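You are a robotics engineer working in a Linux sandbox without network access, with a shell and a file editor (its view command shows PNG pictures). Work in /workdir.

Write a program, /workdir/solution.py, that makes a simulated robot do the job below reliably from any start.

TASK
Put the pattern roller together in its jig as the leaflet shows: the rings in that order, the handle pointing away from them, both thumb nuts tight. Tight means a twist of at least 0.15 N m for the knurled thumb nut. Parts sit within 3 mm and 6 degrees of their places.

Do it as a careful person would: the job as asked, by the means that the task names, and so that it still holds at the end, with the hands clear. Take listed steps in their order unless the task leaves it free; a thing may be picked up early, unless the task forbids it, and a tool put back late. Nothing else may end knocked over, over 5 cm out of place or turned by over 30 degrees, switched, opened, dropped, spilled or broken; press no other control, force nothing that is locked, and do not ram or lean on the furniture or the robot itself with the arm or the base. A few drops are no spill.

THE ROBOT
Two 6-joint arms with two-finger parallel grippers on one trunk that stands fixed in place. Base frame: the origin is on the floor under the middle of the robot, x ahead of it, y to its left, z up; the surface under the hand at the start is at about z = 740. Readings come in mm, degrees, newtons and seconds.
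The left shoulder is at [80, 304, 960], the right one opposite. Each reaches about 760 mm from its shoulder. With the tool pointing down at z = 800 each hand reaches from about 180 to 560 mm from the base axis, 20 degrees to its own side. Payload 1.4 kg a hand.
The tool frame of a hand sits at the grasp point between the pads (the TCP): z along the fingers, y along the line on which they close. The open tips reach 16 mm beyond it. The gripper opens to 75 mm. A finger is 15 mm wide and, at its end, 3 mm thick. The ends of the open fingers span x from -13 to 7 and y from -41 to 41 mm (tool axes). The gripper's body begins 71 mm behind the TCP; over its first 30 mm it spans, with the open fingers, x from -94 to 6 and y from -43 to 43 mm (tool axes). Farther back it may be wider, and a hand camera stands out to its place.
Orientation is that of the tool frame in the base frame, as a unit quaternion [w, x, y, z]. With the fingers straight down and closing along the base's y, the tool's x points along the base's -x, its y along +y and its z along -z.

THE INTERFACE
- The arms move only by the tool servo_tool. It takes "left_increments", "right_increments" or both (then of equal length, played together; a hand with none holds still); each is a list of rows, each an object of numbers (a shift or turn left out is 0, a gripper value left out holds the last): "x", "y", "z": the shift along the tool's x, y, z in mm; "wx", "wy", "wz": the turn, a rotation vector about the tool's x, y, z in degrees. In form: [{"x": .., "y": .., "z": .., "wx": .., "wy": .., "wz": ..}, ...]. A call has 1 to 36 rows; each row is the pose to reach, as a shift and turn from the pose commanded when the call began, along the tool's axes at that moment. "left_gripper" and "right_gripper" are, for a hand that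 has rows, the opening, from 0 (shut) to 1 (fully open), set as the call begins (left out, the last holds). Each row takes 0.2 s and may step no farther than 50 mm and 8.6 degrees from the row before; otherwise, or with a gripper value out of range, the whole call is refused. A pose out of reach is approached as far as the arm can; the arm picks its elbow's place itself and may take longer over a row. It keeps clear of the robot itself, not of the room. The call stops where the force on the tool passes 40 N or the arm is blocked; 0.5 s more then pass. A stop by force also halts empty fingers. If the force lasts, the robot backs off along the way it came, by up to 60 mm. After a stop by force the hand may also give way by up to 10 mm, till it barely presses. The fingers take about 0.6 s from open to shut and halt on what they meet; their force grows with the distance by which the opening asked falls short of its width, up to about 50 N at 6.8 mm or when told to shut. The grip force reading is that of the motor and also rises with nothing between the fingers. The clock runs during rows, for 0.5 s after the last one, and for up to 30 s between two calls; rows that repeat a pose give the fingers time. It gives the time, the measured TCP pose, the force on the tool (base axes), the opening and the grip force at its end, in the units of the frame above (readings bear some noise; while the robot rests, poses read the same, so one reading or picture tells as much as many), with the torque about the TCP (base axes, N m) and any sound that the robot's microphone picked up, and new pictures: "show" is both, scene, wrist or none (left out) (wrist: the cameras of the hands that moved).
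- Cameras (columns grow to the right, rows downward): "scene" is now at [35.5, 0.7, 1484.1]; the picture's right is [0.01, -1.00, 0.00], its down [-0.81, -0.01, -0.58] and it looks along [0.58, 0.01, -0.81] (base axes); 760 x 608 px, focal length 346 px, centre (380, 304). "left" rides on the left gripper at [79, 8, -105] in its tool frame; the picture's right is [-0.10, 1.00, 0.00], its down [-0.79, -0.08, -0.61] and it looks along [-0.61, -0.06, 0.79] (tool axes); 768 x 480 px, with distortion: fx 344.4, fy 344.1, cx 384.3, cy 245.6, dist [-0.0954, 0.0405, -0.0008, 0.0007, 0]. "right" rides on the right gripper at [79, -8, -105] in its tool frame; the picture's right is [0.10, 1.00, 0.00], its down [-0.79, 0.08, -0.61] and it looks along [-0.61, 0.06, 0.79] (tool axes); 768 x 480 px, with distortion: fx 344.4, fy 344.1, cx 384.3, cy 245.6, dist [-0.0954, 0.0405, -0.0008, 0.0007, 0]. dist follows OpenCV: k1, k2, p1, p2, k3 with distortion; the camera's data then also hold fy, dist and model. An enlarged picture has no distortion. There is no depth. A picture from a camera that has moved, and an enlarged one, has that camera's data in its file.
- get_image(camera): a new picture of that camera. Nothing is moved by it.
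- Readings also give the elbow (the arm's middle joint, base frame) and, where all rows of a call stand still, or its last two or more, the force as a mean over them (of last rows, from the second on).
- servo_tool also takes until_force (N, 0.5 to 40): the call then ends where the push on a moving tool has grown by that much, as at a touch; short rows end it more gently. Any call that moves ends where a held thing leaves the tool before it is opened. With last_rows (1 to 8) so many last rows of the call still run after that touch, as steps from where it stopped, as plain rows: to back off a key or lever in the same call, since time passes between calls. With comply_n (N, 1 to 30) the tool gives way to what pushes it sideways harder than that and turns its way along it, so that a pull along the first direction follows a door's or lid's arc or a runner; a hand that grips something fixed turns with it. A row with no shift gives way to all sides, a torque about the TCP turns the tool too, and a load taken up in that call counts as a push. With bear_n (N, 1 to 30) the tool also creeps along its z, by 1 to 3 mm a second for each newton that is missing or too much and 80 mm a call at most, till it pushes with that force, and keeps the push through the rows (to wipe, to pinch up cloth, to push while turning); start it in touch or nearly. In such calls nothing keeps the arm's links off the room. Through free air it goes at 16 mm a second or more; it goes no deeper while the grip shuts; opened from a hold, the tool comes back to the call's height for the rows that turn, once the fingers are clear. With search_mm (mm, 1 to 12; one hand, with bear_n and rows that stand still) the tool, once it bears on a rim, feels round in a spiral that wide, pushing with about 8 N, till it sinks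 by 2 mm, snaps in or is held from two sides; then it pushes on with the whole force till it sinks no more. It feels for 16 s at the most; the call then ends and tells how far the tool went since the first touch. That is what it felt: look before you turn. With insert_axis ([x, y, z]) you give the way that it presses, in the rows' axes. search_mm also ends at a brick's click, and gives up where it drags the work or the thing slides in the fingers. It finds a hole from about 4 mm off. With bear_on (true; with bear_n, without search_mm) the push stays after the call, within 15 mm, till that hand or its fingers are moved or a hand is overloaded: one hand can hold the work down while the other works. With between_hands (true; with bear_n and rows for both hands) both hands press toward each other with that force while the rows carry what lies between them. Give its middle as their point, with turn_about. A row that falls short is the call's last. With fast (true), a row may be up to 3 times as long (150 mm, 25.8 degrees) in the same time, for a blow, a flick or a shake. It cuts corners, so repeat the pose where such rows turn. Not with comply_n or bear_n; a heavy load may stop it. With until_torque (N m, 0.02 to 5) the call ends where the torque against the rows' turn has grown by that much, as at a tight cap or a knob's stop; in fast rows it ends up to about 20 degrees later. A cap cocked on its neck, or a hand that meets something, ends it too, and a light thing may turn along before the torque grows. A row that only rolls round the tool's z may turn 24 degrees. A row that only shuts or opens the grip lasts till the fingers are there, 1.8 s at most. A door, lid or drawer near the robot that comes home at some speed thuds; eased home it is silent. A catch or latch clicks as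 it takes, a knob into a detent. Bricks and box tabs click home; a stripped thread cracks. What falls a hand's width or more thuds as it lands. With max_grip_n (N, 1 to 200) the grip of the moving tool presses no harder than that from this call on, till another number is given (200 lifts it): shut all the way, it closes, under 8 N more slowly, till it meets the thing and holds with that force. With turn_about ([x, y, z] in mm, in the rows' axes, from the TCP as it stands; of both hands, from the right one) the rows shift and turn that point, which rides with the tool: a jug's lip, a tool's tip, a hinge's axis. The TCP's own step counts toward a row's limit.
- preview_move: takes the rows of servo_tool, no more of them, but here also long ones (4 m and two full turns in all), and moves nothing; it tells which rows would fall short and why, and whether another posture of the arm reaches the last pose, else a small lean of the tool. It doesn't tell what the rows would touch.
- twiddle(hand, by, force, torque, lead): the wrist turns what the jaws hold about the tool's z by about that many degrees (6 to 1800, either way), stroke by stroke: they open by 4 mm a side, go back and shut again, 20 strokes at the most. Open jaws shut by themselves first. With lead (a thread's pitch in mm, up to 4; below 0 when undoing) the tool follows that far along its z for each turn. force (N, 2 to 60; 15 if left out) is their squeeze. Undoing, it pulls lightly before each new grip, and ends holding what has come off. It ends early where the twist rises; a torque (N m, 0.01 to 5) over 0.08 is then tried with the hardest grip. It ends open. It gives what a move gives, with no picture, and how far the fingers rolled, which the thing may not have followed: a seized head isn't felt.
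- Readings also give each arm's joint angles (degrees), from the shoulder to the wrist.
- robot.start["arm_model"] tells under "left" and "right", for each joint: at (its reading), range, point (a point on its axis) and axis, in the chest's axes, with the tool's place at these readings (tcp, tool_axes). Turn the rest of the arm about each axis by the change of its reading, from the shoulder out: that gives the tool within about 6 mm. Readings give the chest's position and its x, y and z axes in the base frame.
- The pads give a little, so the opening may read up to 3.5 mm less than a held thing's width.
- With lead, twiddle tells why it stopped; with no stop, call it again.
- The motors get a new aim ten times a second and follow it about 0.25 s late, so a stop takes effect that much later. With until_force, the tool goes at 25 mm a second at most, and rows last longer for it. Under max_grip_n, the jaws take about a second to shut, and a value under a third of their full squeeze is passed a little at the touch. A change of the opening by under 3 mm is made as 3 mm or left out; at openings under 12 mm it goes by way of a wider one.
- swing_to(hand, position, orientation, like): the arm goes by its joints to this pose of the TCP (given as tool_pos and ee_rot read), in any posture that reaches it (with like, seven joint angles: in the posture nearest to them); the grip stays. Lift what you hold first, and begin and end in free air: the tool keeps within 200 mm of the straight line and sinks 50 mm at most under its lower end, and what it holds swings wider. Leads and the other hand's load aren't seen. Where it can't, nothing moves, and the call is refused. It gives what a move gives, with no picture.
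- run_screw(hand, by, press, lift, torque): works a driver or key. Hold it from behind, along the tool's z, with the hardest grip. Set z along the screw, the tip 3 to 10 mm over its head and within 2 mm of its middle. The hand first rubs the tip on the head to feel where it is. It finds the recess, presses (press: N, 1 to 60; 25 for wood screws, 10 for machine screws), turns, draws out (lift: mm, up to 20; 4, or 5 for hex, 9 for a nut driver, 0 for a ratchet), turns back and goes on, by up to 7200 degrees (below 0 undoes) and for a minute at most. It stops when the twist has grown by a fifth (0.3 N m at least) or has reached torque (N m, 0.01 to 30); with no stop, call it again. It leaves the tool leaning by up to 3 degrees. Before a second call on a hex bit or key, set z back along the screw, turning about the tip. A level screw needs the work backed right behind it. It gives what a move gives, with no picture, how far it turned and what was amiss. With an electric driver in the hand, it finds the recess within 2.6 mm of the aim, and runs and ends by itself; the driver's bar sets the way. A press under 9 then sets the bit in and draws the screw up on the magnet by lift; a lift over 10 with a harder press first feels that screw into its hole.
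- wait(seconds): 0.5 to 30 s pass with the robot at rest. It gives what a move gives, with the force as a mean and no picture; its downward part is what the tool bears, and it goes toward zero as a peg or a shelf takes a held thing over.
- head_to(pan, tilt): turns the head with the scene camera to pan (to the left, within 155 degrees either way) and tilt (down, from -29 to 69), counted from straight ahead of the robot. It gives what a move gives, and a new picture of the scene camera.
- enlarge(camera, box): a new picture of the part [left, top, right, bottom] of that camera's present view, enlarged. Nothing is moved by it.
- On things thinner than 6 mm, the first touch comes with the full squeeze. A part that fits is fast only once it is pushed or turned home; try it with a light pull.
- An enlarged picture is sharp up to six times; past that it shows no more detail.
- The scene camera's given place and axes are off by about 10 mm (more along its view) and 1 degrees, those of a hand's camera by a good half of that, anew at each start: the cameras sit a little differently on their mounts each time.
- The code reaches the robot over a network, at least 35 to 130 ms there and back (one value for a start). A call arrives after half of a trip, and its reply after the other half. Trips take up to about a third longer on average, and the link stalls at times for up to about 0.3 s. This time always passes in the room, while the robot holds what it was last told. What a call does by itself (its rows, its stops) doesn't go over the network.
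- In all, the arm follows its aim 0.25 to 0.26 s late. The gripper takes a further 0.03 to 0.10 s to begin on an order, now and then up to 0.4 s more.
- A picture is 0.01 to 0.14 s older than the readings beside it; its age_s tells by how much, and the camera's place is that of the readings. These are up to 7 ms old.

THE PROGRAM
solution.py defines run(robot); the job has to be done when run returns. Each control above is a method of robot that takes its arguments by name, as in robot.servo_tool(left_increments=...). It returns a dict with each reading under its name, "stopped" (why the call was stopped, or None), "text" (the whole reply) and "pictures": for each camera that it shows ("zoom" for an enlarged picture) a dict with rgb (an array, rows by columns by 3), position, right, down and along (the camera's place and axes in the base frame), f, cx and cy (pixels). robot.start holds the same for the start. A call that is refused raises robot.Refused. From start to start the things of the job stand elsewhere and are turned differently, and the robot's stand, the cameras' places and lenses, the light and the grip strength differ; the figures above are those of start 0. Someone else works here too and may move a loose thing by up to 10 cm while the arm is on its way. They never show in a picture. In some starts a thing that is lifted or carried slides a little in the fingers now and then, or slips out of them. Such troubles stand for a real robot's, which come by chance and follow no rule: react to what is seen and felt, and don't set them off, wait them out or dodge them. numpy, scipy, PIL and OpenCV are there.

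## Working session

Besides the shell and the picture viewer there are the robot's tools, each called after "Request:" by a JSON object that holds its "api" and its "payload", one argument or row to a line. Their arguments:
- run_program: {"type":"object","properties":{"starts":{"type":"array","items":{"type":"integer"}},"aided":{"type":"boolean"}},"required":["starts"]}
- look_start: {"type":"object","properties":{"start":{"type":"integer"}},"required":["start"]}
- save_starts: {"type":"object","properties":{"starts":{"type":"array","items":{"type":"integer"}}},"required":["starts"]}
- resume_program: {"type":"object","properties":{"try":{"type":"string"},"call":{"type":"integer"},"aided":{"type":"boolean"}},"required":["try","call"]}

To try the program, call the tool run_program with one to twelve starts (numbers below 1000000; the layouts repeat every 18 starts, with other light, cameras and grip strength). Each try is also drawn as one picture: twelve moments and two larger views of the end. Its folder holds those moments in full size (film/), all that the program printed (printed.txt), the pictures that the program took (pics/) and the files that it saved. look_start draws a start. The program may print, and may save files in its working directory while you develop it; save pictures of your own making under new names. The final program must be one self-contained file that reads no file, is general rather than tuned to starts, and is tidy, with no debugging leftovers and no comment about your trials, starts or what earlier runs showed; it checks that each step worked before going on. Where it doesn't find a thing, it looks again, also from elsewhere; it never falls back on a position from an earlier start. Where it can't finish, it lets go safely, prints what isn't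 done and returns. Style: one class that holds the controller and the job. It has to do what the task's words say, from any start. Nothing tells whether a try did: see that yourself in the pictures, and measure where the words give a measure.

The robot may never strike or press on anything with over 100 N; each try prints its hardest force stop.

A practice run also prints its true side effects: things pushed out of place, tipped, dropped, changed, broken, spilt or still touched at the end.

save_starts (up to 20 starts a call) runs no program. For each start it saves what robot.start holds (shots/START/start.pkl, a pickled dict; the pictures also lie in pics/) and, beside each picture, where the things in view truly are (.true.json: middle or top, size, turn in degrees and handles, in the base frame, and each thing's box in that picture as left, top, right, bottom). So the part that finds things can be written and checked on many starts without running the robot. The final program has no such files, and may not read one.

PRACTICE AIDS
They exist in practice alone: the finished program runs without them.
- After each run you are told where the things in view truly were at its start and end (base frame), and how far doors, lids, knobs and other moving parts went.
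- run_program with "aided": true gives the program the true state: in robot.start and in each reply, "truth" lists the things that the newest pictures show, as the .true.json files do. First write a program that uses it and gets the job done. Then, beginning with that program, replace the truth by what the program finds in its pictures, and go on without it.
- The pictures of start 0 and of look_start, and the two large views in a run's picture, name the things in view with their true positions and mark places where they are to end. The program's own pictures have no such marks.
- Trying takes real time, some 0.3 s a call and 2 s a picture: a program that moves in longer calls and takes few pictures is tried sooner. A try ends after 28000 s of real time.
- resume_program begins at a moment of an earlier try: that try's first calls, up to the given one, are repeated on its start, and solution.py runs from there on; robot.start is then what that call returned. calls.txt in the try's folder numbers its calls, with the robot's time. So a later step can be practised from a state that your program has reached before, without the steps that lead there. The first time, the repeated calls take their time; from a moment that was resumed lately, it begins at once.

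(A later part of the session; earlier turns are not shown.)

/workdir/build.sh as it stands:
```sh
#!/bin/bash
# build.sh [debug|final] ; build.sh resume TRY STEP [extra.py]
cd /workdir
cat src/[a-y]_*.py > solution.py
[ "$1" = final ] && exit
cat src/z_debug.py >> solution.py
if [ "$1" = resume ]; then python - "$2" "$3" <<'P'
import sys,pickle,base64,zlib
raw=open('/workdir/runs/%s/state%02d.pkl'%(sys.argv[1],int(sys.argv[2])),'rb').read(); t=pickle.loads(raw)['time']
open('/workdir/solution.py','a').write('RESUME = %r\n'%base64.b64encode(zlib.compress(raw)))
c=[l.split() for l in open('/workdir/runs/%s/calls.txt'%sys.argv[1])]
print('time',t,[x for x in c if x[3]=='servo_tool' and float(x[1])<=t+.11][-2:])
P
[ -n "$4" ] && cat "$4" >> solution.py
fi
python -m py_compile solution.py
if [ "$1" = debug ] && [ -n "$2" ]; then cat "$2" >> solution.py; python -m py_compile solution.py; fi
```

```bash
cd /workdir && cat src/i_look.py src/h_move.py
```

```text
    # ---------------------------------------------------------------- looking around

    def scene_view(self, pan, tilt):
        self.state = self.robot.head_to(pan=pan, tilt=tilt)
        corners = np.array([(x, y, BOARD_HEIGHT) for x in (200, 780) for y in (-560, 600)])
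        return self.mosaic(self.as_view(self.state['pictures']['scene']), corners)

    def survey(self, step=None):
        """Parks the arms and finds the board and the loose parts with the scene camera, also a step's on its rod."""
        for arm in self.arms:
            self.park(arm)
        for pan, tilt in (0, 55), (10, 48), (-10, 62):
            view = self.scene_view(pan, tilt)
            board = self.find_board(view)
            if board is not None:
                break
        else:
            raise RuntimeError('the board is not to be seen')
        view.pose = inv(board) @ view.pose
        view.rgb *= self.white_gain(view)
        if not any(arm.sights for arm in self.arms):
            self.base = inv(board)
            self.map_room(self.find_leaflet(view))
        earlier, self.parts = self.parts, []
        threaded = step and self.find_on_rod(view, step, self.world()[1:])
        if threaded is not None:
            self.parts.append(Record(name=step.name, pose=threaded))
        for name in KINDS:
            screens, wanted = self.world()[1:], self.missing(name)
            found = self.detect(view, name, wanted, screens)
            found += [(.7, part.pose) for part in earlier
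                      if part.name == name and not self.on_rod(part.pose) and self.covered(view, part, screens) > .4
                      and all(norm(gap(part.pose, other)[:3]) > 12 for _, other in found)]
            found.sort(key=lambda item: -item[0])
            self.parts += [Record(name=name, pose=pose) for _, pose in found[:wanted]]

    def covered(self, view, part, screens):
        """The share of a part that the screens hide."""
        return self.hidden(view.pose[:3, 3], carry(part.pose, KINDS[part.name].form.skin), screens, -.5).mean()

    def missing(self, name):
        return KINDS[name].count - sum(thing.name == name for thing in self.parts + self.seated)

    def forget(self, part):
        self.parts = [other for other in self.parts if other is not part]

    def viewpoints(self, arm, target, elbows=(55, 130)):
        """Joint readings, well above the work and within a range of the elbow, from which the hand sees the target."""
        postures = self.dice.uniform((-45, -20, elbows[0], 0, 60, -103), (70, 80, elbows[1], 80, 120, 103), (20000, 6))
        tools = self.forward(arm, postures)
        seen = (inv(tools @ self.mount(arm)) @ (*target, 1))[:, :3]
        fit = (abs(seen[:, :2] / abs(seen[:, 2:]) - (0, -.15)) < (.7, .35)).all(1) & (abs(seen[:, 2] - 240) < 240)
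        floor = np.where(norm(tools[:, :2, 3] - JIG[:2, 3], axis=1) < 120, 195, 110)
        postures = postures[fit & (tools[:, 2, 3] > floor) & (tools[:, 2, 3] < 230) & (tools[:, 2, 2] < -.75)][:400]
        return postures[self.leeway(arm, postures, self.cloud(75), self.relief()) == MARGINS[-1]]

    def learn_arm(self, arm):
        """Looks at the jig from postures far apart, some near full stretch, to learn where the hand truly is."""
        tried = []
        self.grip(arm, 75)
        for wanted, elbows in (4, (55, 130)), (6, (30, 38)):
            postures = self.viewpoints(arm, JIG[:3, 3] + 40 * UP, elbows)
            while len(postures) and len(arm.sights) < wanted and len(tried) < wanted + 6:
                others = tried or [postures.mean(0)]
                apart = norm((postures[:, None] - others) * (3, 1, 1, 1, 1, 1), axis=2).min(1)
                tried.append(postures[apart.argmax() if tried else apart.argmin()])
                if self.travel(arm, tried[-1]) and (arm.fingers or self.sight_fingers(arm)):
                    self.take_bearings(arm)
            if len(arm.sights) < 3:
                raise RuntimeError(f"the {arm.name} hand can't take its bearings")
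        self.park(arm)

    def search(self, name):
        """Looks for a part that the scene camera doesn't show, with the hands' cameras."""
        for x, y in (100, 20), (100, 130), (100, -110), (0, 260), (0, -260), (-100, 0), (130, 340), (130, -340):
            arm = self.arms[y < 50]
            postures = self.viewpoints(arm, (x, y, 0))
            tools = arm.bias @ self.forward(arm, postures[np.argsort(-abs(postures[:, 5]))[:3]])
            if not any(self.go_to(arm, tool, tool) for tool in tools):
                continue
            self.take_bearings(arm)
            view = self.hand_view(arm)
            view.rgb *= self.white_gain(view)
            for _, pose in self.detect(view, name, 1, self.world()[1:] + self.fingers(arm)):
                self.parts.append(Record(name=name, pose=pose))
                return
        raise RuntimeError('it is nowhere to be seen')

    def close_view(self, arm, name, pose, *more):
        corners = carry(pose, KINDS[name].form.corners)
        return self.hand_view(arm, np.vstack([corners - 6, corners + 6, *more]))

    def measure(self, arm, part):
        """A loose part's pose as seen from close by, and the view."""
        view, screens = self.close_view(arm, part.name, part.pose), self.world(part)[1:]
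        if self.covered(view, part, screens) > .75:
            return part.pose, view
        pose, share = self.refine(view, part.name, [part.pose], screens + self.fingers(arm))
        if share < .6:
            self.forget(part)
            self.doubted.append(part.pose[:3, 3])
            raise RuntimeError('it is not where it was')
        return pose, view

    def inspect(self, arm, part):
        pose, view = self.measure(arm, part)
        part.pose = self.settle(view, part.name, pose, -UP, 2.5)

    def check_hold(self, arm, view=None):
        """Measures how the part sits between the pads, which let it slide and swivel but keep it square to them."""
        held, tool = arm.held, self.tool(arm)
        view = view or self.close_view(arm, held.name, tool @ held.pose)
        view = Record(**{**vars(view), 'pose': self.mount(arm)})
        screens = [(FRAME, JIG), *self.fingers(arm), *self.placed(self.seated)]
        screens = [(form, inv(tool) @ pose) for form, pose in screens]
        square = moved(held.planned, gap(held.planned, held.pose) * (1, 1, 1, 0, 1, 0))
        askew = .3 if 'ring' in held.name else 1.5
        for swivels, slack in ([0], askew), (range(-60, 61, 10), askew), ([0], 8):
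            guesses = shift(PAD) @ turn(1, swivels) @ shift(-PAD) @ square
            pose, share = self.refine(view, held.name, guesses, screens, (4, 4, 4, slack, 8, slack), held.squash)
            if share > .5:
                held.pose = pose
                return
        raise RuntimeError("it doesn't sit in the fingers as it should")

    def gauge_squash(self, arm, before):
        """Finds how much the grip narrows a rubber ring, which makes it look farther away than just before."""
        held, eye = arm.held, self.mount(arm)[:3, 3]
        view, scale = self.close_view(arm, held.name, self.tool(arm) @ held.pose), 1.
        for _ in range(3):
            self.check_hold(arm, view)
            scale = np.clip(scale * norm(before[:3, 3] - eye) / norm(held.pose[:3, 3] - eye), .94, .99)
            held.squash = EYE - (1 - scale) * np.outer(*[np.r_[held.pose[1, :3], 0]] * 2)

    def sight_rods(self, arm, anchor, view, screens):
        """Corrects a trusted bias of the arm by where the view shows the rods.

        The joints' play is small: what goes beyond it is the frame leaning in its jig, and isn't followed."""
        things = self.fixed()[1:] + self.placed(part for part in self.seated if part.name == 'plate')
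        screens = screens + self.fingers(arm) + self.placed(part for part in self.seated if part.name != 'plate')
        slide, pivot = self.seek(view, things, 3, screens)[1], JIG[:3, 3] + (SHOULDER + 10) * UP
        motion, share, _ = self.fit([view], [(form, slide @ pose) for form, pose in things], pivot,
                                    (1, 1, 1, .25, .25, .25), screens, (8, 5, 3, 2, 2))
        if share > .35:
            error = gap(motion @ slide @ shift(pivot), shift(pivot))
            arm.bias = nudge(error * min(1, 2 / norm(error[:3])), pivot) @ anchor
            view.pose = arm.bias @ inv(anchor) @ view.pose

    def check_aim(self, arm, anchor):
        """Measures the held part and the rods in one close picture."""
        arm.bias = anchor
        view = self.close_view(arm, arm.held.name, self.tool(arm) @ arm.held.pose, ROD_ENDS)
        self.check_hold(arm, view)
        self.sight_rods(arm, anchor, view, self.carried(arm))

    # ---------------------------------------------------------------- moving

    def rows(self, arm, angles):
        tools = self.links(arm.side, np.vstack([self.motors(arm) - arm.scatter, angles]))[-1] @ shift(TOOL)
        steps = gap(EYE, inv(tools[0]) @ tools[1:])
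        return [dict(zip(('x', 'y', 'z', 'wx', 'wy', 'wz'), map(float, step))) for step in steps]

    def servo(self, arm, rows, **options):
        """Plays the rows. Any stop but a wanted one is a setback."""
        self.state = self.robot.servo_tool(**{arm.name + '_increments': rows}, **options)
        if self.state['stopped']:
            arm.scatter = np.zeros(6)
        if arm.held and self.width(arm) < KINDS[arm.held.name].width / 2:
            arm.held = None
            raise RuntimeError('it slipped out of the fingers')
        if self.state['stopped'] and not any(name.startswith('until') for name in options):
            raise RuntimeError(self.state['stopped'])

    def width(self, arm):
        return self.state[arm.name + '_gripper_width']

    def grip(self, arm, opening, force=GRIP_FORCE):
        self.servo(arm, [{}], max_grip_n=force, **{arm.name + '_gripper': min(1., float(opening) / 75)})

    def strides(self, arm, path):
        """The lengths and turns of the tool's steps along a path of joint readings."""
        tools = self.links(arm.side, path)[-1] @ shift(TOOL)
        return norm(gap(tools[:-1], tools[1:]).reshape(-1, 2, 3), axis=2).T

    def densify(self, arm, corners):
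        legs = [corners[0][None]]
        for one, two in zip(corners, corners[1:]):
            length, angle = self.strides(arm, np.linspace(one, two, 6)).sum(1)
            legs.append(np.linspace(one, two, int(max(length / 8, angle / 2.5) + 1.99))[1:])
        return np.vstack([*legs, corners[-1]])

    def follow(self, arm, path, pace, spin=6.5, pushing=False, **options):
        """Leads the arm along a path of joint readings, by at most the pace (mm) and spin in a row.

        The arm lands with some scatter. Only what it misses beyond that is made up for in the next move,
        and nothing of what it misses while pushing."""
        length, angle = self.strides(arm, path)
        clock = np.r_[0, np.cumsum(np.maximum(length / pace, angle / spin) + 1e-6)]
        ticks = np.linspace(0, clock[-1], int(clock[-1]) + 2)[1:]
        aims = np.array([np.interp(ticks, clock, joint) for joint in path.T]).T
        link, lead = path[0, 0], -arm.play
        for aim in aims:
            if abs(aim[0] - link) > .04:
                link, lead = aim[0], BACKLASH * np.sign(aim[0] - link)
            aim[0] += lead
        for piece in np.array_split(aims, len(aims) // 30 + 1):
            link = self.angles(arm)[0]
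            self.servo(arm, self.rows(arm, np.vstack([piece, piece[-1]])), **options)
            motors = self.motors(arm)
            for motor in *piece[:0 if self.state['stopped'] else -2, 0], motors[0]:
                link = np.clip(link, motor - BACKLASH, motor + BACKLASH)
            arm.play = link - motors[0]
            if self.state['stopped']:
                return
            arm.doubt += .15 + (.08 * length.sum() + .2 * angle.sum()) ** 2
            gain = 0 if pushing else arm.doubt / (arm.doubt + 1)
            arm.scatter, arm.doubt = (1 - gain) * (motors - piece[-1]), (1 - gain) * arm.doubt

    def joint_path(self, arm, tools):
        """The joint readings that lead from where the hand is through poses of the tool."""
        path = self.backward(arm, np.array([self.tool(arm), *tools]))
        return path - path[0] + self.angles(arm)

    def line(self, arm, tool):
        start = self.tool(arm)
        return self.joint_path(arm, [moved(start, gap(start, tool) * share) for share in np.linspace(0, 1, 13)[1:]])

    def glide(self, arm, tool, pace=10., **options):
        self.follow(arm, self.line(arm, tool), pace, **options)

    def miss(self, arm, tool):
        return norm(gap(self.tool(arm), tool) * (1, 1, 1, .4, .4, .4))

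    def reach(self, arm, tool, tolerance=1., pace=10.):
        """Glides to a pose and makes up for what the soft joints fall short by."""
        for _ in range(4):
            if self.miss(arm, tool) > tolerance:
                self.glide(arm, tool, pace)
            if self.miss(arm, tool) > 9:
                break
        if self.miss(arm, tool) > tolerance + 2.5:
            self.shunned.append((arm.name, tool))
            raise RuntimeError(f"the {arm.name} hand can't get to its place")

    def allowed(self, arm, path):
        """Whether the robot would follow a path of joint readings, keeping clear of its own body."""
        rows = self.rows(arm, path[np.linspace(0, len(path) - 1, 13)[1:].astype(int)])
        return 'fall short' not in self.robot.preview_move(**{arm.name + '_increments': rows})['text']

    def travel(self, arm, goal, anyway=False):
        """Takes the arm to joint readings by the route that keeps clearest of everything. Tells whether it could."""
        maps, cloud = self.relief(), self.cloud(self.width(arm), arm.held)
        start, drawn_back = self.joint_path(arm, [self.tool(arm) @ shift(0, 0, -STANDOFF)])
        routes = []
        for trial, level in enumerate([0, 110, 170, 200, 240, 290, *self.dice.uniform(150, 300, 30)]):
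            ends = np.array([drawn_back if trial > 5 and trial % 2 else start, goal])
            tools = arm.bias @ self.forward(arm, ends)
            rises = np.maximum(level - tools[:, 2, 3], 0)[:, None]
            vias = ends + self.backward(arm, shift(rises * UP) @ tools) - self.backward(arm, tools)
            vias += self.dice.normal(0, 8, vias.shape) * (trial > 5)
            vias = np.where(rises > 0, vias.clip(LOWEST + 4, HIGHEST - 4), ends)
            path = self.densify(arm, [start, ends[0], *vias, goal])
            kept = self.leeway(arm, path, cloud, maps)
            routes.append((np.interp(kept, (0, *MARGINS), (300, 40, 20, 10, 3, 1)).sum(), path, kept))
            if trial >= 5 and min(routes, key=lambda route: route[0])[2][3:].all():
                break
        routes.sort(key=lambda route: route[0])
        for k, (cost, path, kept) in enumerate(routes + routes[:anyway]):
            if k == len(routes) or cost < routes[0][0] + 250 and self.allowed(arm, path):
                roomy = np.convolve(np.pad(kept, 3, 'edge'), np.ones(6) / 6, 'valid')[1:-1]
                braking = 4 + 3 * np.arange(len(roomy))[::-1]
                self.follow(arm, path, np.minimum(np.interp(roomy, (4, 22), (8, 36)), braking))
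                return True
        return False

    def go_to(self, arm, tool, onward):
        """Parks the other arm and takes this one to a pose from which it can glide on to another.

        Tells whether it could; if not, the pose is shunned from now on."""
        for other in self.arms:
            if other is not arm:
                self.park(other)
        if self.travel(arm, self.backward(arm, tool)) and self.allowed(arm, self.line(arm, onward)):
            self.reach(arm, tool, 3.)
            return True
        self.shunned.append((arm.name, onward))
        return False

    def park(self, arm):
        if abs(self.angles(arm) - PARKED).max() > 6:
            self.travel(arm, PARKED, anyway=True)
```

```bash
cd /workdir && cat src/g_plan.py src/k_nuts.py
```

```text
    # ---------------------------------------------------------------- keeping clear

    @staticmethod
    def stamp(maps, things, rises):
        """Height maps, one for each margin, with the things added: grown sideways by it and upward by the rise."""
        maps = maps.copy()
        for form, pose in things:
            for planes, points in zip(form.planes, form.solids):
                normal = planes[:, :3] @ pose[:3, :3].T
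                corners = (carry(pose, points)[:, :2] - FLOOR_PLAN[:, 0, 0]) / CELL
                window = tuple(slice(max(0, int(low) - 22), max(0, int(high) + 22))
                               for low, high in zip(corners.min(0), corners.max(0)))
                spare = normal @ pose[:3, 3] - planes[:, 3] - np.moveaxis(FLOOR_PLAN, 0, -1)[window] @ normal[:, :2].T
                steep = np.where(abs(normal[:, 2]) < 1e-6, 1e-6, normal[:, 2])
                for plan, margin, rise in zip(maps, MARGINS, rises):
                    bound = (spare + margin * norm(normal[:, :2], axis=1) + rise * abs(steep)) / steep
                    top, bottom = bound[..., steep > 0].min(-1), bound[..., steep < 0].max(-1)
                    plan[window] = np.where(top >= bottom, np.maximum(plan[window], top), plan[window])
        return maps

    def map_room(self, *more):
        rises = np.maximum(MARGINS - 12, 0)
        table = (TABLE + rises[:, None, None] + 0 * FLOOR_PLAN[0]).astype(np.float32)
        things = [(form, EYE) for form in (BOARD, FITTINGS, CLUTTER, *more)]
        self.room = self.stamp(table, things + [(TRUNK, self.base)], rises)

    def relief(self, without=None, seated=None):
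        """The height maps of the room as it is, or without a part, or with other parts seated.

        Each has two layers: one for points that would pass beneath the seated handle, one for all higher ones."""
        seated = self.seated if seated is None else seated
        parts = [part for part in seated if part.name != 'handle'] + self.parts
        low = self.stamp(self.room, [(FRAME, JIG), *self.placed(parts, without)], MARGINS / 2)
        high = self.stamp(low, self.placed(part for part in seated if part.name == 'handle'), MARGINS / 2)
        return np.stack([low, high], 1)

    @staticmethod
    def cloud(opening, load=None):
        """Points on the hand and its load, each with how far it has to stay above things."""
        fingers = [FINGER_CRUST * (1, side, 1) + (0, side * opening / 2, 0) for side in (1, -1)]
        points = np.vstack([PALM_CRUST, *fingers])
        points = np.c_[points, np.interp(points[:, 2], (-90, 0), (6, .4))]
        if load:
            skin = carry(load.pose, KINDS[load.name].form.skin)
            points = np.vstack([points, np.c_[skin, np.full(len(skin), -1)]])
        return points.astype(np.float32)

    @staticmethod
    def margin(points, maps):
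        """For each set of points, the widest of the margins that it keeps; 0 if none."""
        cells = (points[..., 2] > HEADROOM).astype(np.int32)
        for k, size in enumerate(maps.shape[2:]):
            index = ((points[..., k] - FLOOR_PLAN[k, 0, 0]) / CELL + .5).astype(np.int32)
            cells = cells * size + index.clip(0, size - 1)
        kept, (owner, point) = np.full(len(points), MARGINS[-1]), np.nonzero(points[..., 2] < maps[-1].take(cells))
        cells, height = cells[owner, point], points[owner, point, 2]
        for plan, less in zip(maps[::-1], [*MARGINS[-2::-1], 0]):
            kept[owner[height < plan.take(cells)]] = less
        return kept

    def leeway(self, arm, angles, cloud, maps):
        """The margins that hand, wrist and forearm keep at these joint readings."""
        tools, kept = (arm.bias @ self.forward(arm, angles)).astype(np.float32), np.zeros(len(angles))
        for k in range(0, len(tools), 100):
            points = carry(tools[k:k + 100], cloud[:, :3])
            points[..., 2] -= cloud[:, 3]
            kept[k:k + 100] = self.margin(points, maps)
        elbow, wrist, hand = ((self.base @ frame)[:, None, :3, 3] for frame in self.links(arm.side, angles)[2:5])
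        spine = np.stack([wrist, (wrist + hand) / 2, .8 * wrist + .2 * elbow, .6 * wrist + .4 * elbow], 1)
        belly = (spine + loop(-36, 26, sides=6)).reshape(len(angles), 24, 3)
        return kept * (self.margin(belly, maps) >= 12)

    def rate(self, arm, stages, cloud, maps):
        """From 0 to 1: how much play joints and hand have at the worst of the stages, for each choice of poses."""
        shape_of, stages = stages[0].shape[:-2], [tools.reshape(-1, 4, 4) for tools in stages]
        key = (stages[0][:, :3] * (100, 100, 100, 2) + .137).round().reshape(-1, 12) @ np.cos(np.arange(12.) ** 2)
        _, first, copies = np.unique(key.round(6), return_index=True, return_inverse=True)
        quality, postures = 1. * (stages[0][first, 2, 2] < .1), np.zeros((len(stages), len(first), 6))
        for angles, tools in zip(postures, stages):
            live = quality > 0
            angles[live] = self.backward(arm, tools[first[live]])
            spare = np.minimum(angles - LOWEST, HIGHEST - angles).min(1)
            quality = np.minimum(quality, np.sqrt(np.clip((spare - 2) / 22, 0, 1)))
        ease = np.ones(len(first))
        for angles in postures:
            live = quality * ease > 0
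            kept = self.leeway(arm, angles[live], cloud, maps)
            ease[live] = np.minimum(ease[live], np.interp(kept, (0, 2, 4, 7, 12), (0, .25, .6, .9, 1)))
        for name, tool in self.shunned:
            if name == arm.name:
                for tools in stages:
                    ease[norm((tools[first] - tool)[:, :3] / (.4, .4, .4, 25), axis=(1, 2)) < 1] *= .3
        return (quality * ease)[copies].reshape(shape_of)

    # ---------------------------------------------------------------- choosing grasps

    @staticmethod
    def grasps(name, pose):
        """Poses of the tool in the frame of a part that lies so, with the fingertips just clear of its support.

        A part that leans on an edge also gets shallower ones."""
        known = KINDS[name]
        up = pose[2, :3]
        upright = known.round and abs(up[2]) > .7
        up = UP * np.sign(up[2]) if upright else up
        grasps = (known.holds[:, None] @ turn(1, np.arange(0, 360, 5)) @ shift(-PAD)).reshape(-1, 4, 4)
        grasps = grasps[(grasps[:, :3, 2] @ up < -.55) & (abs(grasps[:, :3, 1] @ up) < .3)]
        heights = known.form.corners @ up
        tips = np.array([(x, side * (known.width / 2 + 8), 16) for x in (-7, 6.5) for side in (1, -1)])
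        clear = np.array([[2.4 if name == 'plate' else 1.4], [.45 * np.ptp(heights)]])
        clear = clear[:1] if abs(pose[2, :3]).max() > .99 else clear
        lift = np.maximum(heights.min() + clear, heights.max() - 26) - (carry(grasps, tips) @ up).min(1)
        lift = np.maximum(lift, 0)
        return (shift(lift[..., None] * up) @ grasps)[upright | (lift < 7) | (name == 'plate')]

    def rate_picks(self, arm, tools, opening, maps):
        """The quality of coming up to each of the tool's poses, with the fingertips in the camera's sight."""
        stages = [tools @ shift(0, 0, -back) for back in (0, 14, 30, STANDOFF)]
        stages += [shift(0, 0, LIFT) @ tools] if opening else []
        quality = self.rate(arm, stages, self.cloud(opening), maps)
        sight = np.vstack([np.linspace(arm.mount[:3, 3] - back * UP, PAD, 40)[:-4] for back in (16, STANDOFF)])
        quality[quality > 0] *= np.interp(self.margin(carry(tools[quality > 0], sight), maps), (0, 2, 7), (.15, .6, 1))
        return quality

    def rate_seats(self, arm, step, grasps, maps):
        """The quality of seating a part held by each of the grasps, for each of its twin poses."""
        known = KINDS[step.name]
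        tools = (step.pose @ known.twins)[None] @ grasps[:, None]
        hover = TIP + 8 + known.half - step.pose[2, 3]
        stages = [shift(0, 0, rise) @ tools for rise in np.linspace(step.drop, hover, 3)]
        stages += [stages[0] @ shift(0, 0, -back) for back in (25, STANDOFF)]
        cants = np.degrees(norm(known.twins[:, :2, 2], axis=1))
        quality = self.rate(arm, stages, self.cloud(known.width + 8), maps) * (1 - (cants / 6) ** 2)
        lean = np.degrees(np.arccos(-tools[..., 2, 2].clip(-1, 1))) * np.sign(tools[..., 2, 0] * -1)
        return quality * (1 - .003 * abs(lean - 22)) * (1 - .002 * norm(carry(grasps, PAD[None])[..., :2], axis=-1))

    def pick_options(self, name, pose, maps):
        """The grasps for a loose part and, for each arm, their qualities and the openings they need."""
        grasps, options = self.grasps(name, pose), []
        for arm in self.arms:
            openings = KINDS[name].width + np.array([15, 8])
            quality = np.array([share * self.rate_picks(arm, pose @ grasps, opening, maps)
                                for share, opening in zip((1, .7), openings)])
            options.append((arm, quality.max(0), openings[quality.argmax(0)]))
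        return grasps, options

    def ease_of_picking(self, name, pose, maps):
        return max(quality.max(initial=0) for _, quality, _ in self.pick_options(name, pose, maps)[1])

    def plan_direct(self, part, step):
        """The best way to take a loose part straight to its seat."""
        maps, plans = self.relief(part), [Record(quality=0.)]
        grasps, options = self.pick_options(part.name, part.pose, maps)
        for arm, quality, openings in options:
            live = np.flatnonzero(quality)
            if len(live):
                both = quality[live] * self.rate_seats(arm, step, grasps[live], maps).max(1)
                k = live[both.argmax()]
                plans.append(Record(quality=both.max(), arm=arm, part=part, grasp=grasps[k], opening=openings[k]))
        return finest(plans)

    def free_spots(self, name, attitude, count, maps):
        """Poses on the board, in this attitude and turned at random, that have room around them."""
        form = KINDS[name].form
        height = -carry(attitude, form.corners)[:, 2].min()
        places = self.dice.uniform((-130, -360, height), (130, 360, height), (8 * count, 3))
        spots = shift(places) @ turn(2, self.dice.uniform(0, 360, len(places))) @ attitude
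        skin = carry(spots, form.skin)
        inside = (abs(skin[..., :2]) < (135, 365)).all((1, 2))
        room = self.margin(np.hstack([skin * (1, 1, 0) + z * UP for z in (3, HEADROOM + 3)]), maps)
        return spots[inside & (room >= 12)][:count]

    def plan_relay(self, part, step):
        """The best way to lay a loose part down elsewhere, so that it can be taken to its seat from there."""
        known = KINDS[part.name]
        now, later = self.relief(part), self.relief(part, STEPS[:step.index])
        grasps, options = self.pick_options(part.name, part.pose, now)
        best = Record(quality=0.)
        for attitude in known.sides:
            next_grasps = self.grasps(part.name, attitude)
            onward = [self.rate_seats(arm, step, next_grasps, later).max(1) for arm in self.arms]
            downward = (attitude @ grasps)[:, 2, 2] < -.55
            if not np.any(onward) or not any(quality[downward].any() for _, quality, _ in options):
                continue
            for spot in self.free_spots(part.name, attitude, 120, later):
                plan = Record(quality=0.)
                for arm, quality, openings in options:
                    live = self.dice.permutation(np.flatnonzero(quality > best.quality))[:60]
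                    both = quality[live] * self.rate_picks(arm, spot @ grasps[live], known.width + 10, later)
                    if both.max(initial=0) > plan.quality:
                        k = live[both.argmax()]
                        plan = Record(quality=both.max(), arm=arm, part=part, grasp=grasps[k], opening=openings[k],
                                      spot=spot, carry_out=self.relay)
                second = 0.
                for arm, quality in zip(self.arms, onward) if plan.quality > best.quality else ():
                    live = self.dice.permutation(np.flatnonzero(quality > best.quality))[:120]
                    both = quality[live] * self.rate_picks(arm, spot @ next_grasps[live], known.width + 15, later)
                    second = max(second, both.max(initial=0))
                plan.quality = min(plan.quality, second)
                best = finest([best, plan])
                if best.quality > .6:
                    return best
        return best

    def plan_drag(self, part):
        """The best way to drag a loose part, with a corner of the shut fingertips in its hole, to a freer place."""
        form, maps, best = KINDS[part.name].form, self.relief(part), Record(quality=0.)
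        plumb = (part.pose @ (25 * (part.name == 'plate'), 0, 0, 1))[:3] + np.arange(30, 0, -.2)[:, None] * UP
        hole = plumb[(depth(form, carry(inv(part.pose), plumb)) < 0).argmax()]
        tilts = (turn(0, [-45, -35, -25, 25, 35, 45])[:, None] @ turn(1, [130, 140, 150, 210, 220])).reshape(-1, 4, 4)
        tools = (turn(2, np.arange(0, 360, 10))[:, None] @ tilts).reshape(-1, 4, 4)
        tips = carry(tools, np.vstack([finger.solids[0] for finger in FINGERS.values()]))
        corner = tips[np.arange(len(tips)), tips[..., 2].argmin(1)]
        tools, edges = shift(hole + HOVER * UP - corner) @ tools, tips - corner[:, None]
        starts = [self.rate_picks(arm, tools, 0, maps) for arm in self.arms]
        for way in lathe((0, 35), (0, 60), (0, 90), sides=14):
            spot, track = shift(way) @ part.pose, shift(np.linspace(way / 6, way, 6))
            if (abs(spot[:2, 3]) > np.maximum(abs(part.pose[:2, 3]) + 1, (135, 365))).any():
                continue
            if not self.margin(carry(track @ part.pose, form.skin) + 4 * UP, maps).all():
                continue
            flare = (edges @ unit(way) / (edges[..., 2] + .01)).max(1)
            worth = self.ease_of_picking(part.name, spot, maps) * np.interp(flare, (.7, 2.5), (1, .1))
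            for arm, start in zip(self.arms, starts):
                live = np.argsort(-worth * start)[:30]
                onward = self.rate_picks(arm, track[1::2, None] @ tools[live], 0, maps).min(0)
                quality = worth[live] * np.minimum(start[live], onward)
                best = finest([best, Record(quality=quality.max(), arm=arm, part=part, opening=0, spot=spot,
                                            grasp=inv(part.pose) @ tools[live[quality.argmax()]], carry_out=self.drag)])
        return best

    def plan_detour(self, part, step):
        """The best way to get a loose part to a better place. A nut would tip over if it were dragged."""
        plan = self.plan_relay(part, step)
        shut_in = plan.quality <= .1 and self.ease_of_picking(part.name, part.pose, self.relief(part)) < .7
        return finest([plan, self.plan_drag(part)]) if shut_in and part.name != 'nut' else plan

    # ---------------------------------------------------------------- the thumb nuts

    @staticmethod
    def around(nut, lean, headings):
        """Poses of the tool with the pads on the knurl of an upright nut and the fingertips clear of the plate."""
        tool = turn(1, 180 - lean) @ shift(.5, 0, -10)
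        rise = -4 - carry(tool, FINGERS[1].corners)[:, 2].min()
        return shift(nut[:3, 3] + rise * UP) @ turn(2, headings) @ tool

    def plan_strokes(self, part, step):
        """The arm, lean and span of headings with which a nut is best turned."""
        maps, cloud, headings = self.relief(part), self.cloud(NUT_OPENING), np.arange(180, -181, -10)
        plans = []
        for arm in self.arms:
            for lean in range(5, 56, 5):
                top, bottom = (self.around(pose, lean, headings) for pose in (part.pose, step.pose))
                quality = self.rate(arm, [bottom, top, top @ shift(0, 0, -25)], cloud, maps)
                for count in range(5, 19):
                    worst = np.lib.stride_tricks.sliding_window_view(quality, count).min(1)
                    k = worst.argmax()
                    plans.append(Record(quality=worst[k] * count ** .5 * (1 - abs(lean - 12) / 60), arm=arm, lean=lean,
                                        headings=np.linspace(headings[k], headings[k + count - 1], 4 * count - 3)))
        return finest(plans)

    def sight_nut(self, arm, part, step):
        """Takes the hand's bearings on the frame and gives the nut's height above its seat."""
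        self.take_bearings(arm)
        view = self.close_view(arm, 'nut', part.pose, ROD_ENDS)
        self.sight_rods(arm, arm.bias, view, self.placed(self.parts))
        pose = self.find_on_rod(view, step, self.world(part)[1:] + self.fingers(arm))
        if pose is None:
            raise RuntimeError('it is not to be seen on its stud')
        part.pose = pose
        return pose[2, 3] - step.pose[2, 3]

    def stroke(self, plan, part, force, spin, **limit):
        """Grips a nut, turns it clockwise, lets go and turns back. Gives how far it turned, and if it met the limit."""
        arm, tools = plan.arm, self.around(part.pose, plan.lean, plan.headings)
        self.reach(arm, tools[0], 1.5, 5.)
        self.grip(arm, 0, force)
        if abs(self.width(arm) - KINDS['nut'].width) > 4:
            self.grip(arm, NUT_OPENING)
            raise RuntimeError('the fingers missed it')
        self.follow(arm, self.joint_path(arm, tools[1:]), 20., spin, **limit)
        stopped, end = bool(self.state['stopped']), (tools[:, :3, 1] @ self.tool(arm)[:3, 1]).argmax()
        self.grip(arm, NUT_OPENING)
        self.follow(arm, self.joint_path(arm, tools[end::-1]), 40., 13., fast=True)
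        return plan.headings[0] - plan.headings[end], stopped

    def screw(self, part, step):
        """Runs a nut down its stud, stroke by stroke, till a new stroke meets the full twist at once."""
        for _ in range(6):
            plan = self.plan_strokes(part, step)
            arm, (first, last) = plan.arm, self.around(part.pose, plan.lean, plan.headings[[0, -1]])
            self.grip(arm, NUT_OPENING)
            if plan.quality and self.go_to(arm, first @ shift(0, 0, -25), last):
                break
        else:
            raise RuntimeError('no hand can turn it')
        height = top = self.sight_nut(arm, part, step)
        unseen = total = 0.
        while total / 360 < top - height + 3:
            if height - (unseen + np.ptp(plan.headings)) / 360 > .9:
                turned, stopped = self.stroke(plan, part, 15, 8.)
            else:
                turned, stopped = self.stroke(plan, part, 40, 4., until_torque=TIGHT)
            unseen, total = unseen + turned, total + max(turned, 60)
            if stopped or unseen > 300:
                height, unseen = self.sight_nut(arm, part, step), 0.
            if stopped and turned < 18 and height < 1.2:
                self.glide(arm, self.tool(arm) @ shift(0, 0, -25))
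                return
        raise RuntimeError("it won't go down and get tight")
```

```bash
cd /workdir && ./build.sh final && wc solution.py && python -m py_compile solution.py && grep -n -i -E "truth|debug|open\(|pickle|trial|start [0-9]|TODO|import " solution.py; grep -n "#" solution.py | head -40; cp -r src src_v8; md5sum solution.py
```

```text
 1738 11730 97049 solution.py
6:from types import SimpleNamespace as Record
8:import cv2
9:import numpy as np
10:from numpy.linalg import inv, norm
11:from scipy.optimize import least_squares
12:from scipy.spatial import ConvexHull
13:from scipy.spatial.transform import Rotation
1207:        for trial, level in enumerate([0, 110, 170, 200, 240, 290, *self.dice.uniform(150, 300, 30)]):
1208:            ends = np.array([drawn_back if trial > 5 and trial % 2 else start, goal])
1212:            vias += self.dice.normal(0, 8, vias.shape) * (trial > 5)
1217:            if trial >= 5 and min(routes, key=lambda route: route[0])[2][3:].all():
131:# The work: heights above the board, and the parts' shapes. The board's own height is a first guess.
169:# The hand, in the tool's frame. A finger's inner face is at y = 0.
181:# The arm: offsets from joint to joint, the joints' axes and ranges, and (link, kg, centre) of its masses.
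186:# Its errors: joint offsets, joint sag per N m, the stand's pose, the camera's mount, and the part of the stand's
187:# shift that fades near full stretch, where it would take the elbow more than the fading turn.
191:# The play between the first joint's motor and its link, either way.
194:# What the hands keep out of: the things at the table's ends, all beyond them and, in the base frame, the robot.
256:# Where to feel for a hole, along and across the camera's line of sight.
259:# The cant at which a ring's hole touches the stud at the top and is centred on it at the bottom.
261:# The twist that the nuts are tightened with, in N m, and the fingers' opening between two strokes.
266:    # ---------------------------------------------------------------- fitting shapes to pictures
439:    # ---------------------------------------------------------------- the scene camera
511:    # ---------------------------------------------------------------- finding the parts
688:    # ---------------------------------------------------------------- the arms and their errors
800:    # ---------------------------------------------------------------- the hand cameras
871:    # ---------------------------------------------------------------- keeping clear
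965:    # ---------------------------------------------------------------- choosing grasps
1108:    # ---------------------------------------------------------------- moving
1245:    # ---------------------------------------------------------------- looking around
1400:    # ---------------------------------------------------------------- handling the parts
1568:    # ---------------------------------------------------------------- the thumb nuts
1642:    # ---------------------------------------------------------------- the job
01b5c100729267136f5a6862b227d2c1  solution.py
```

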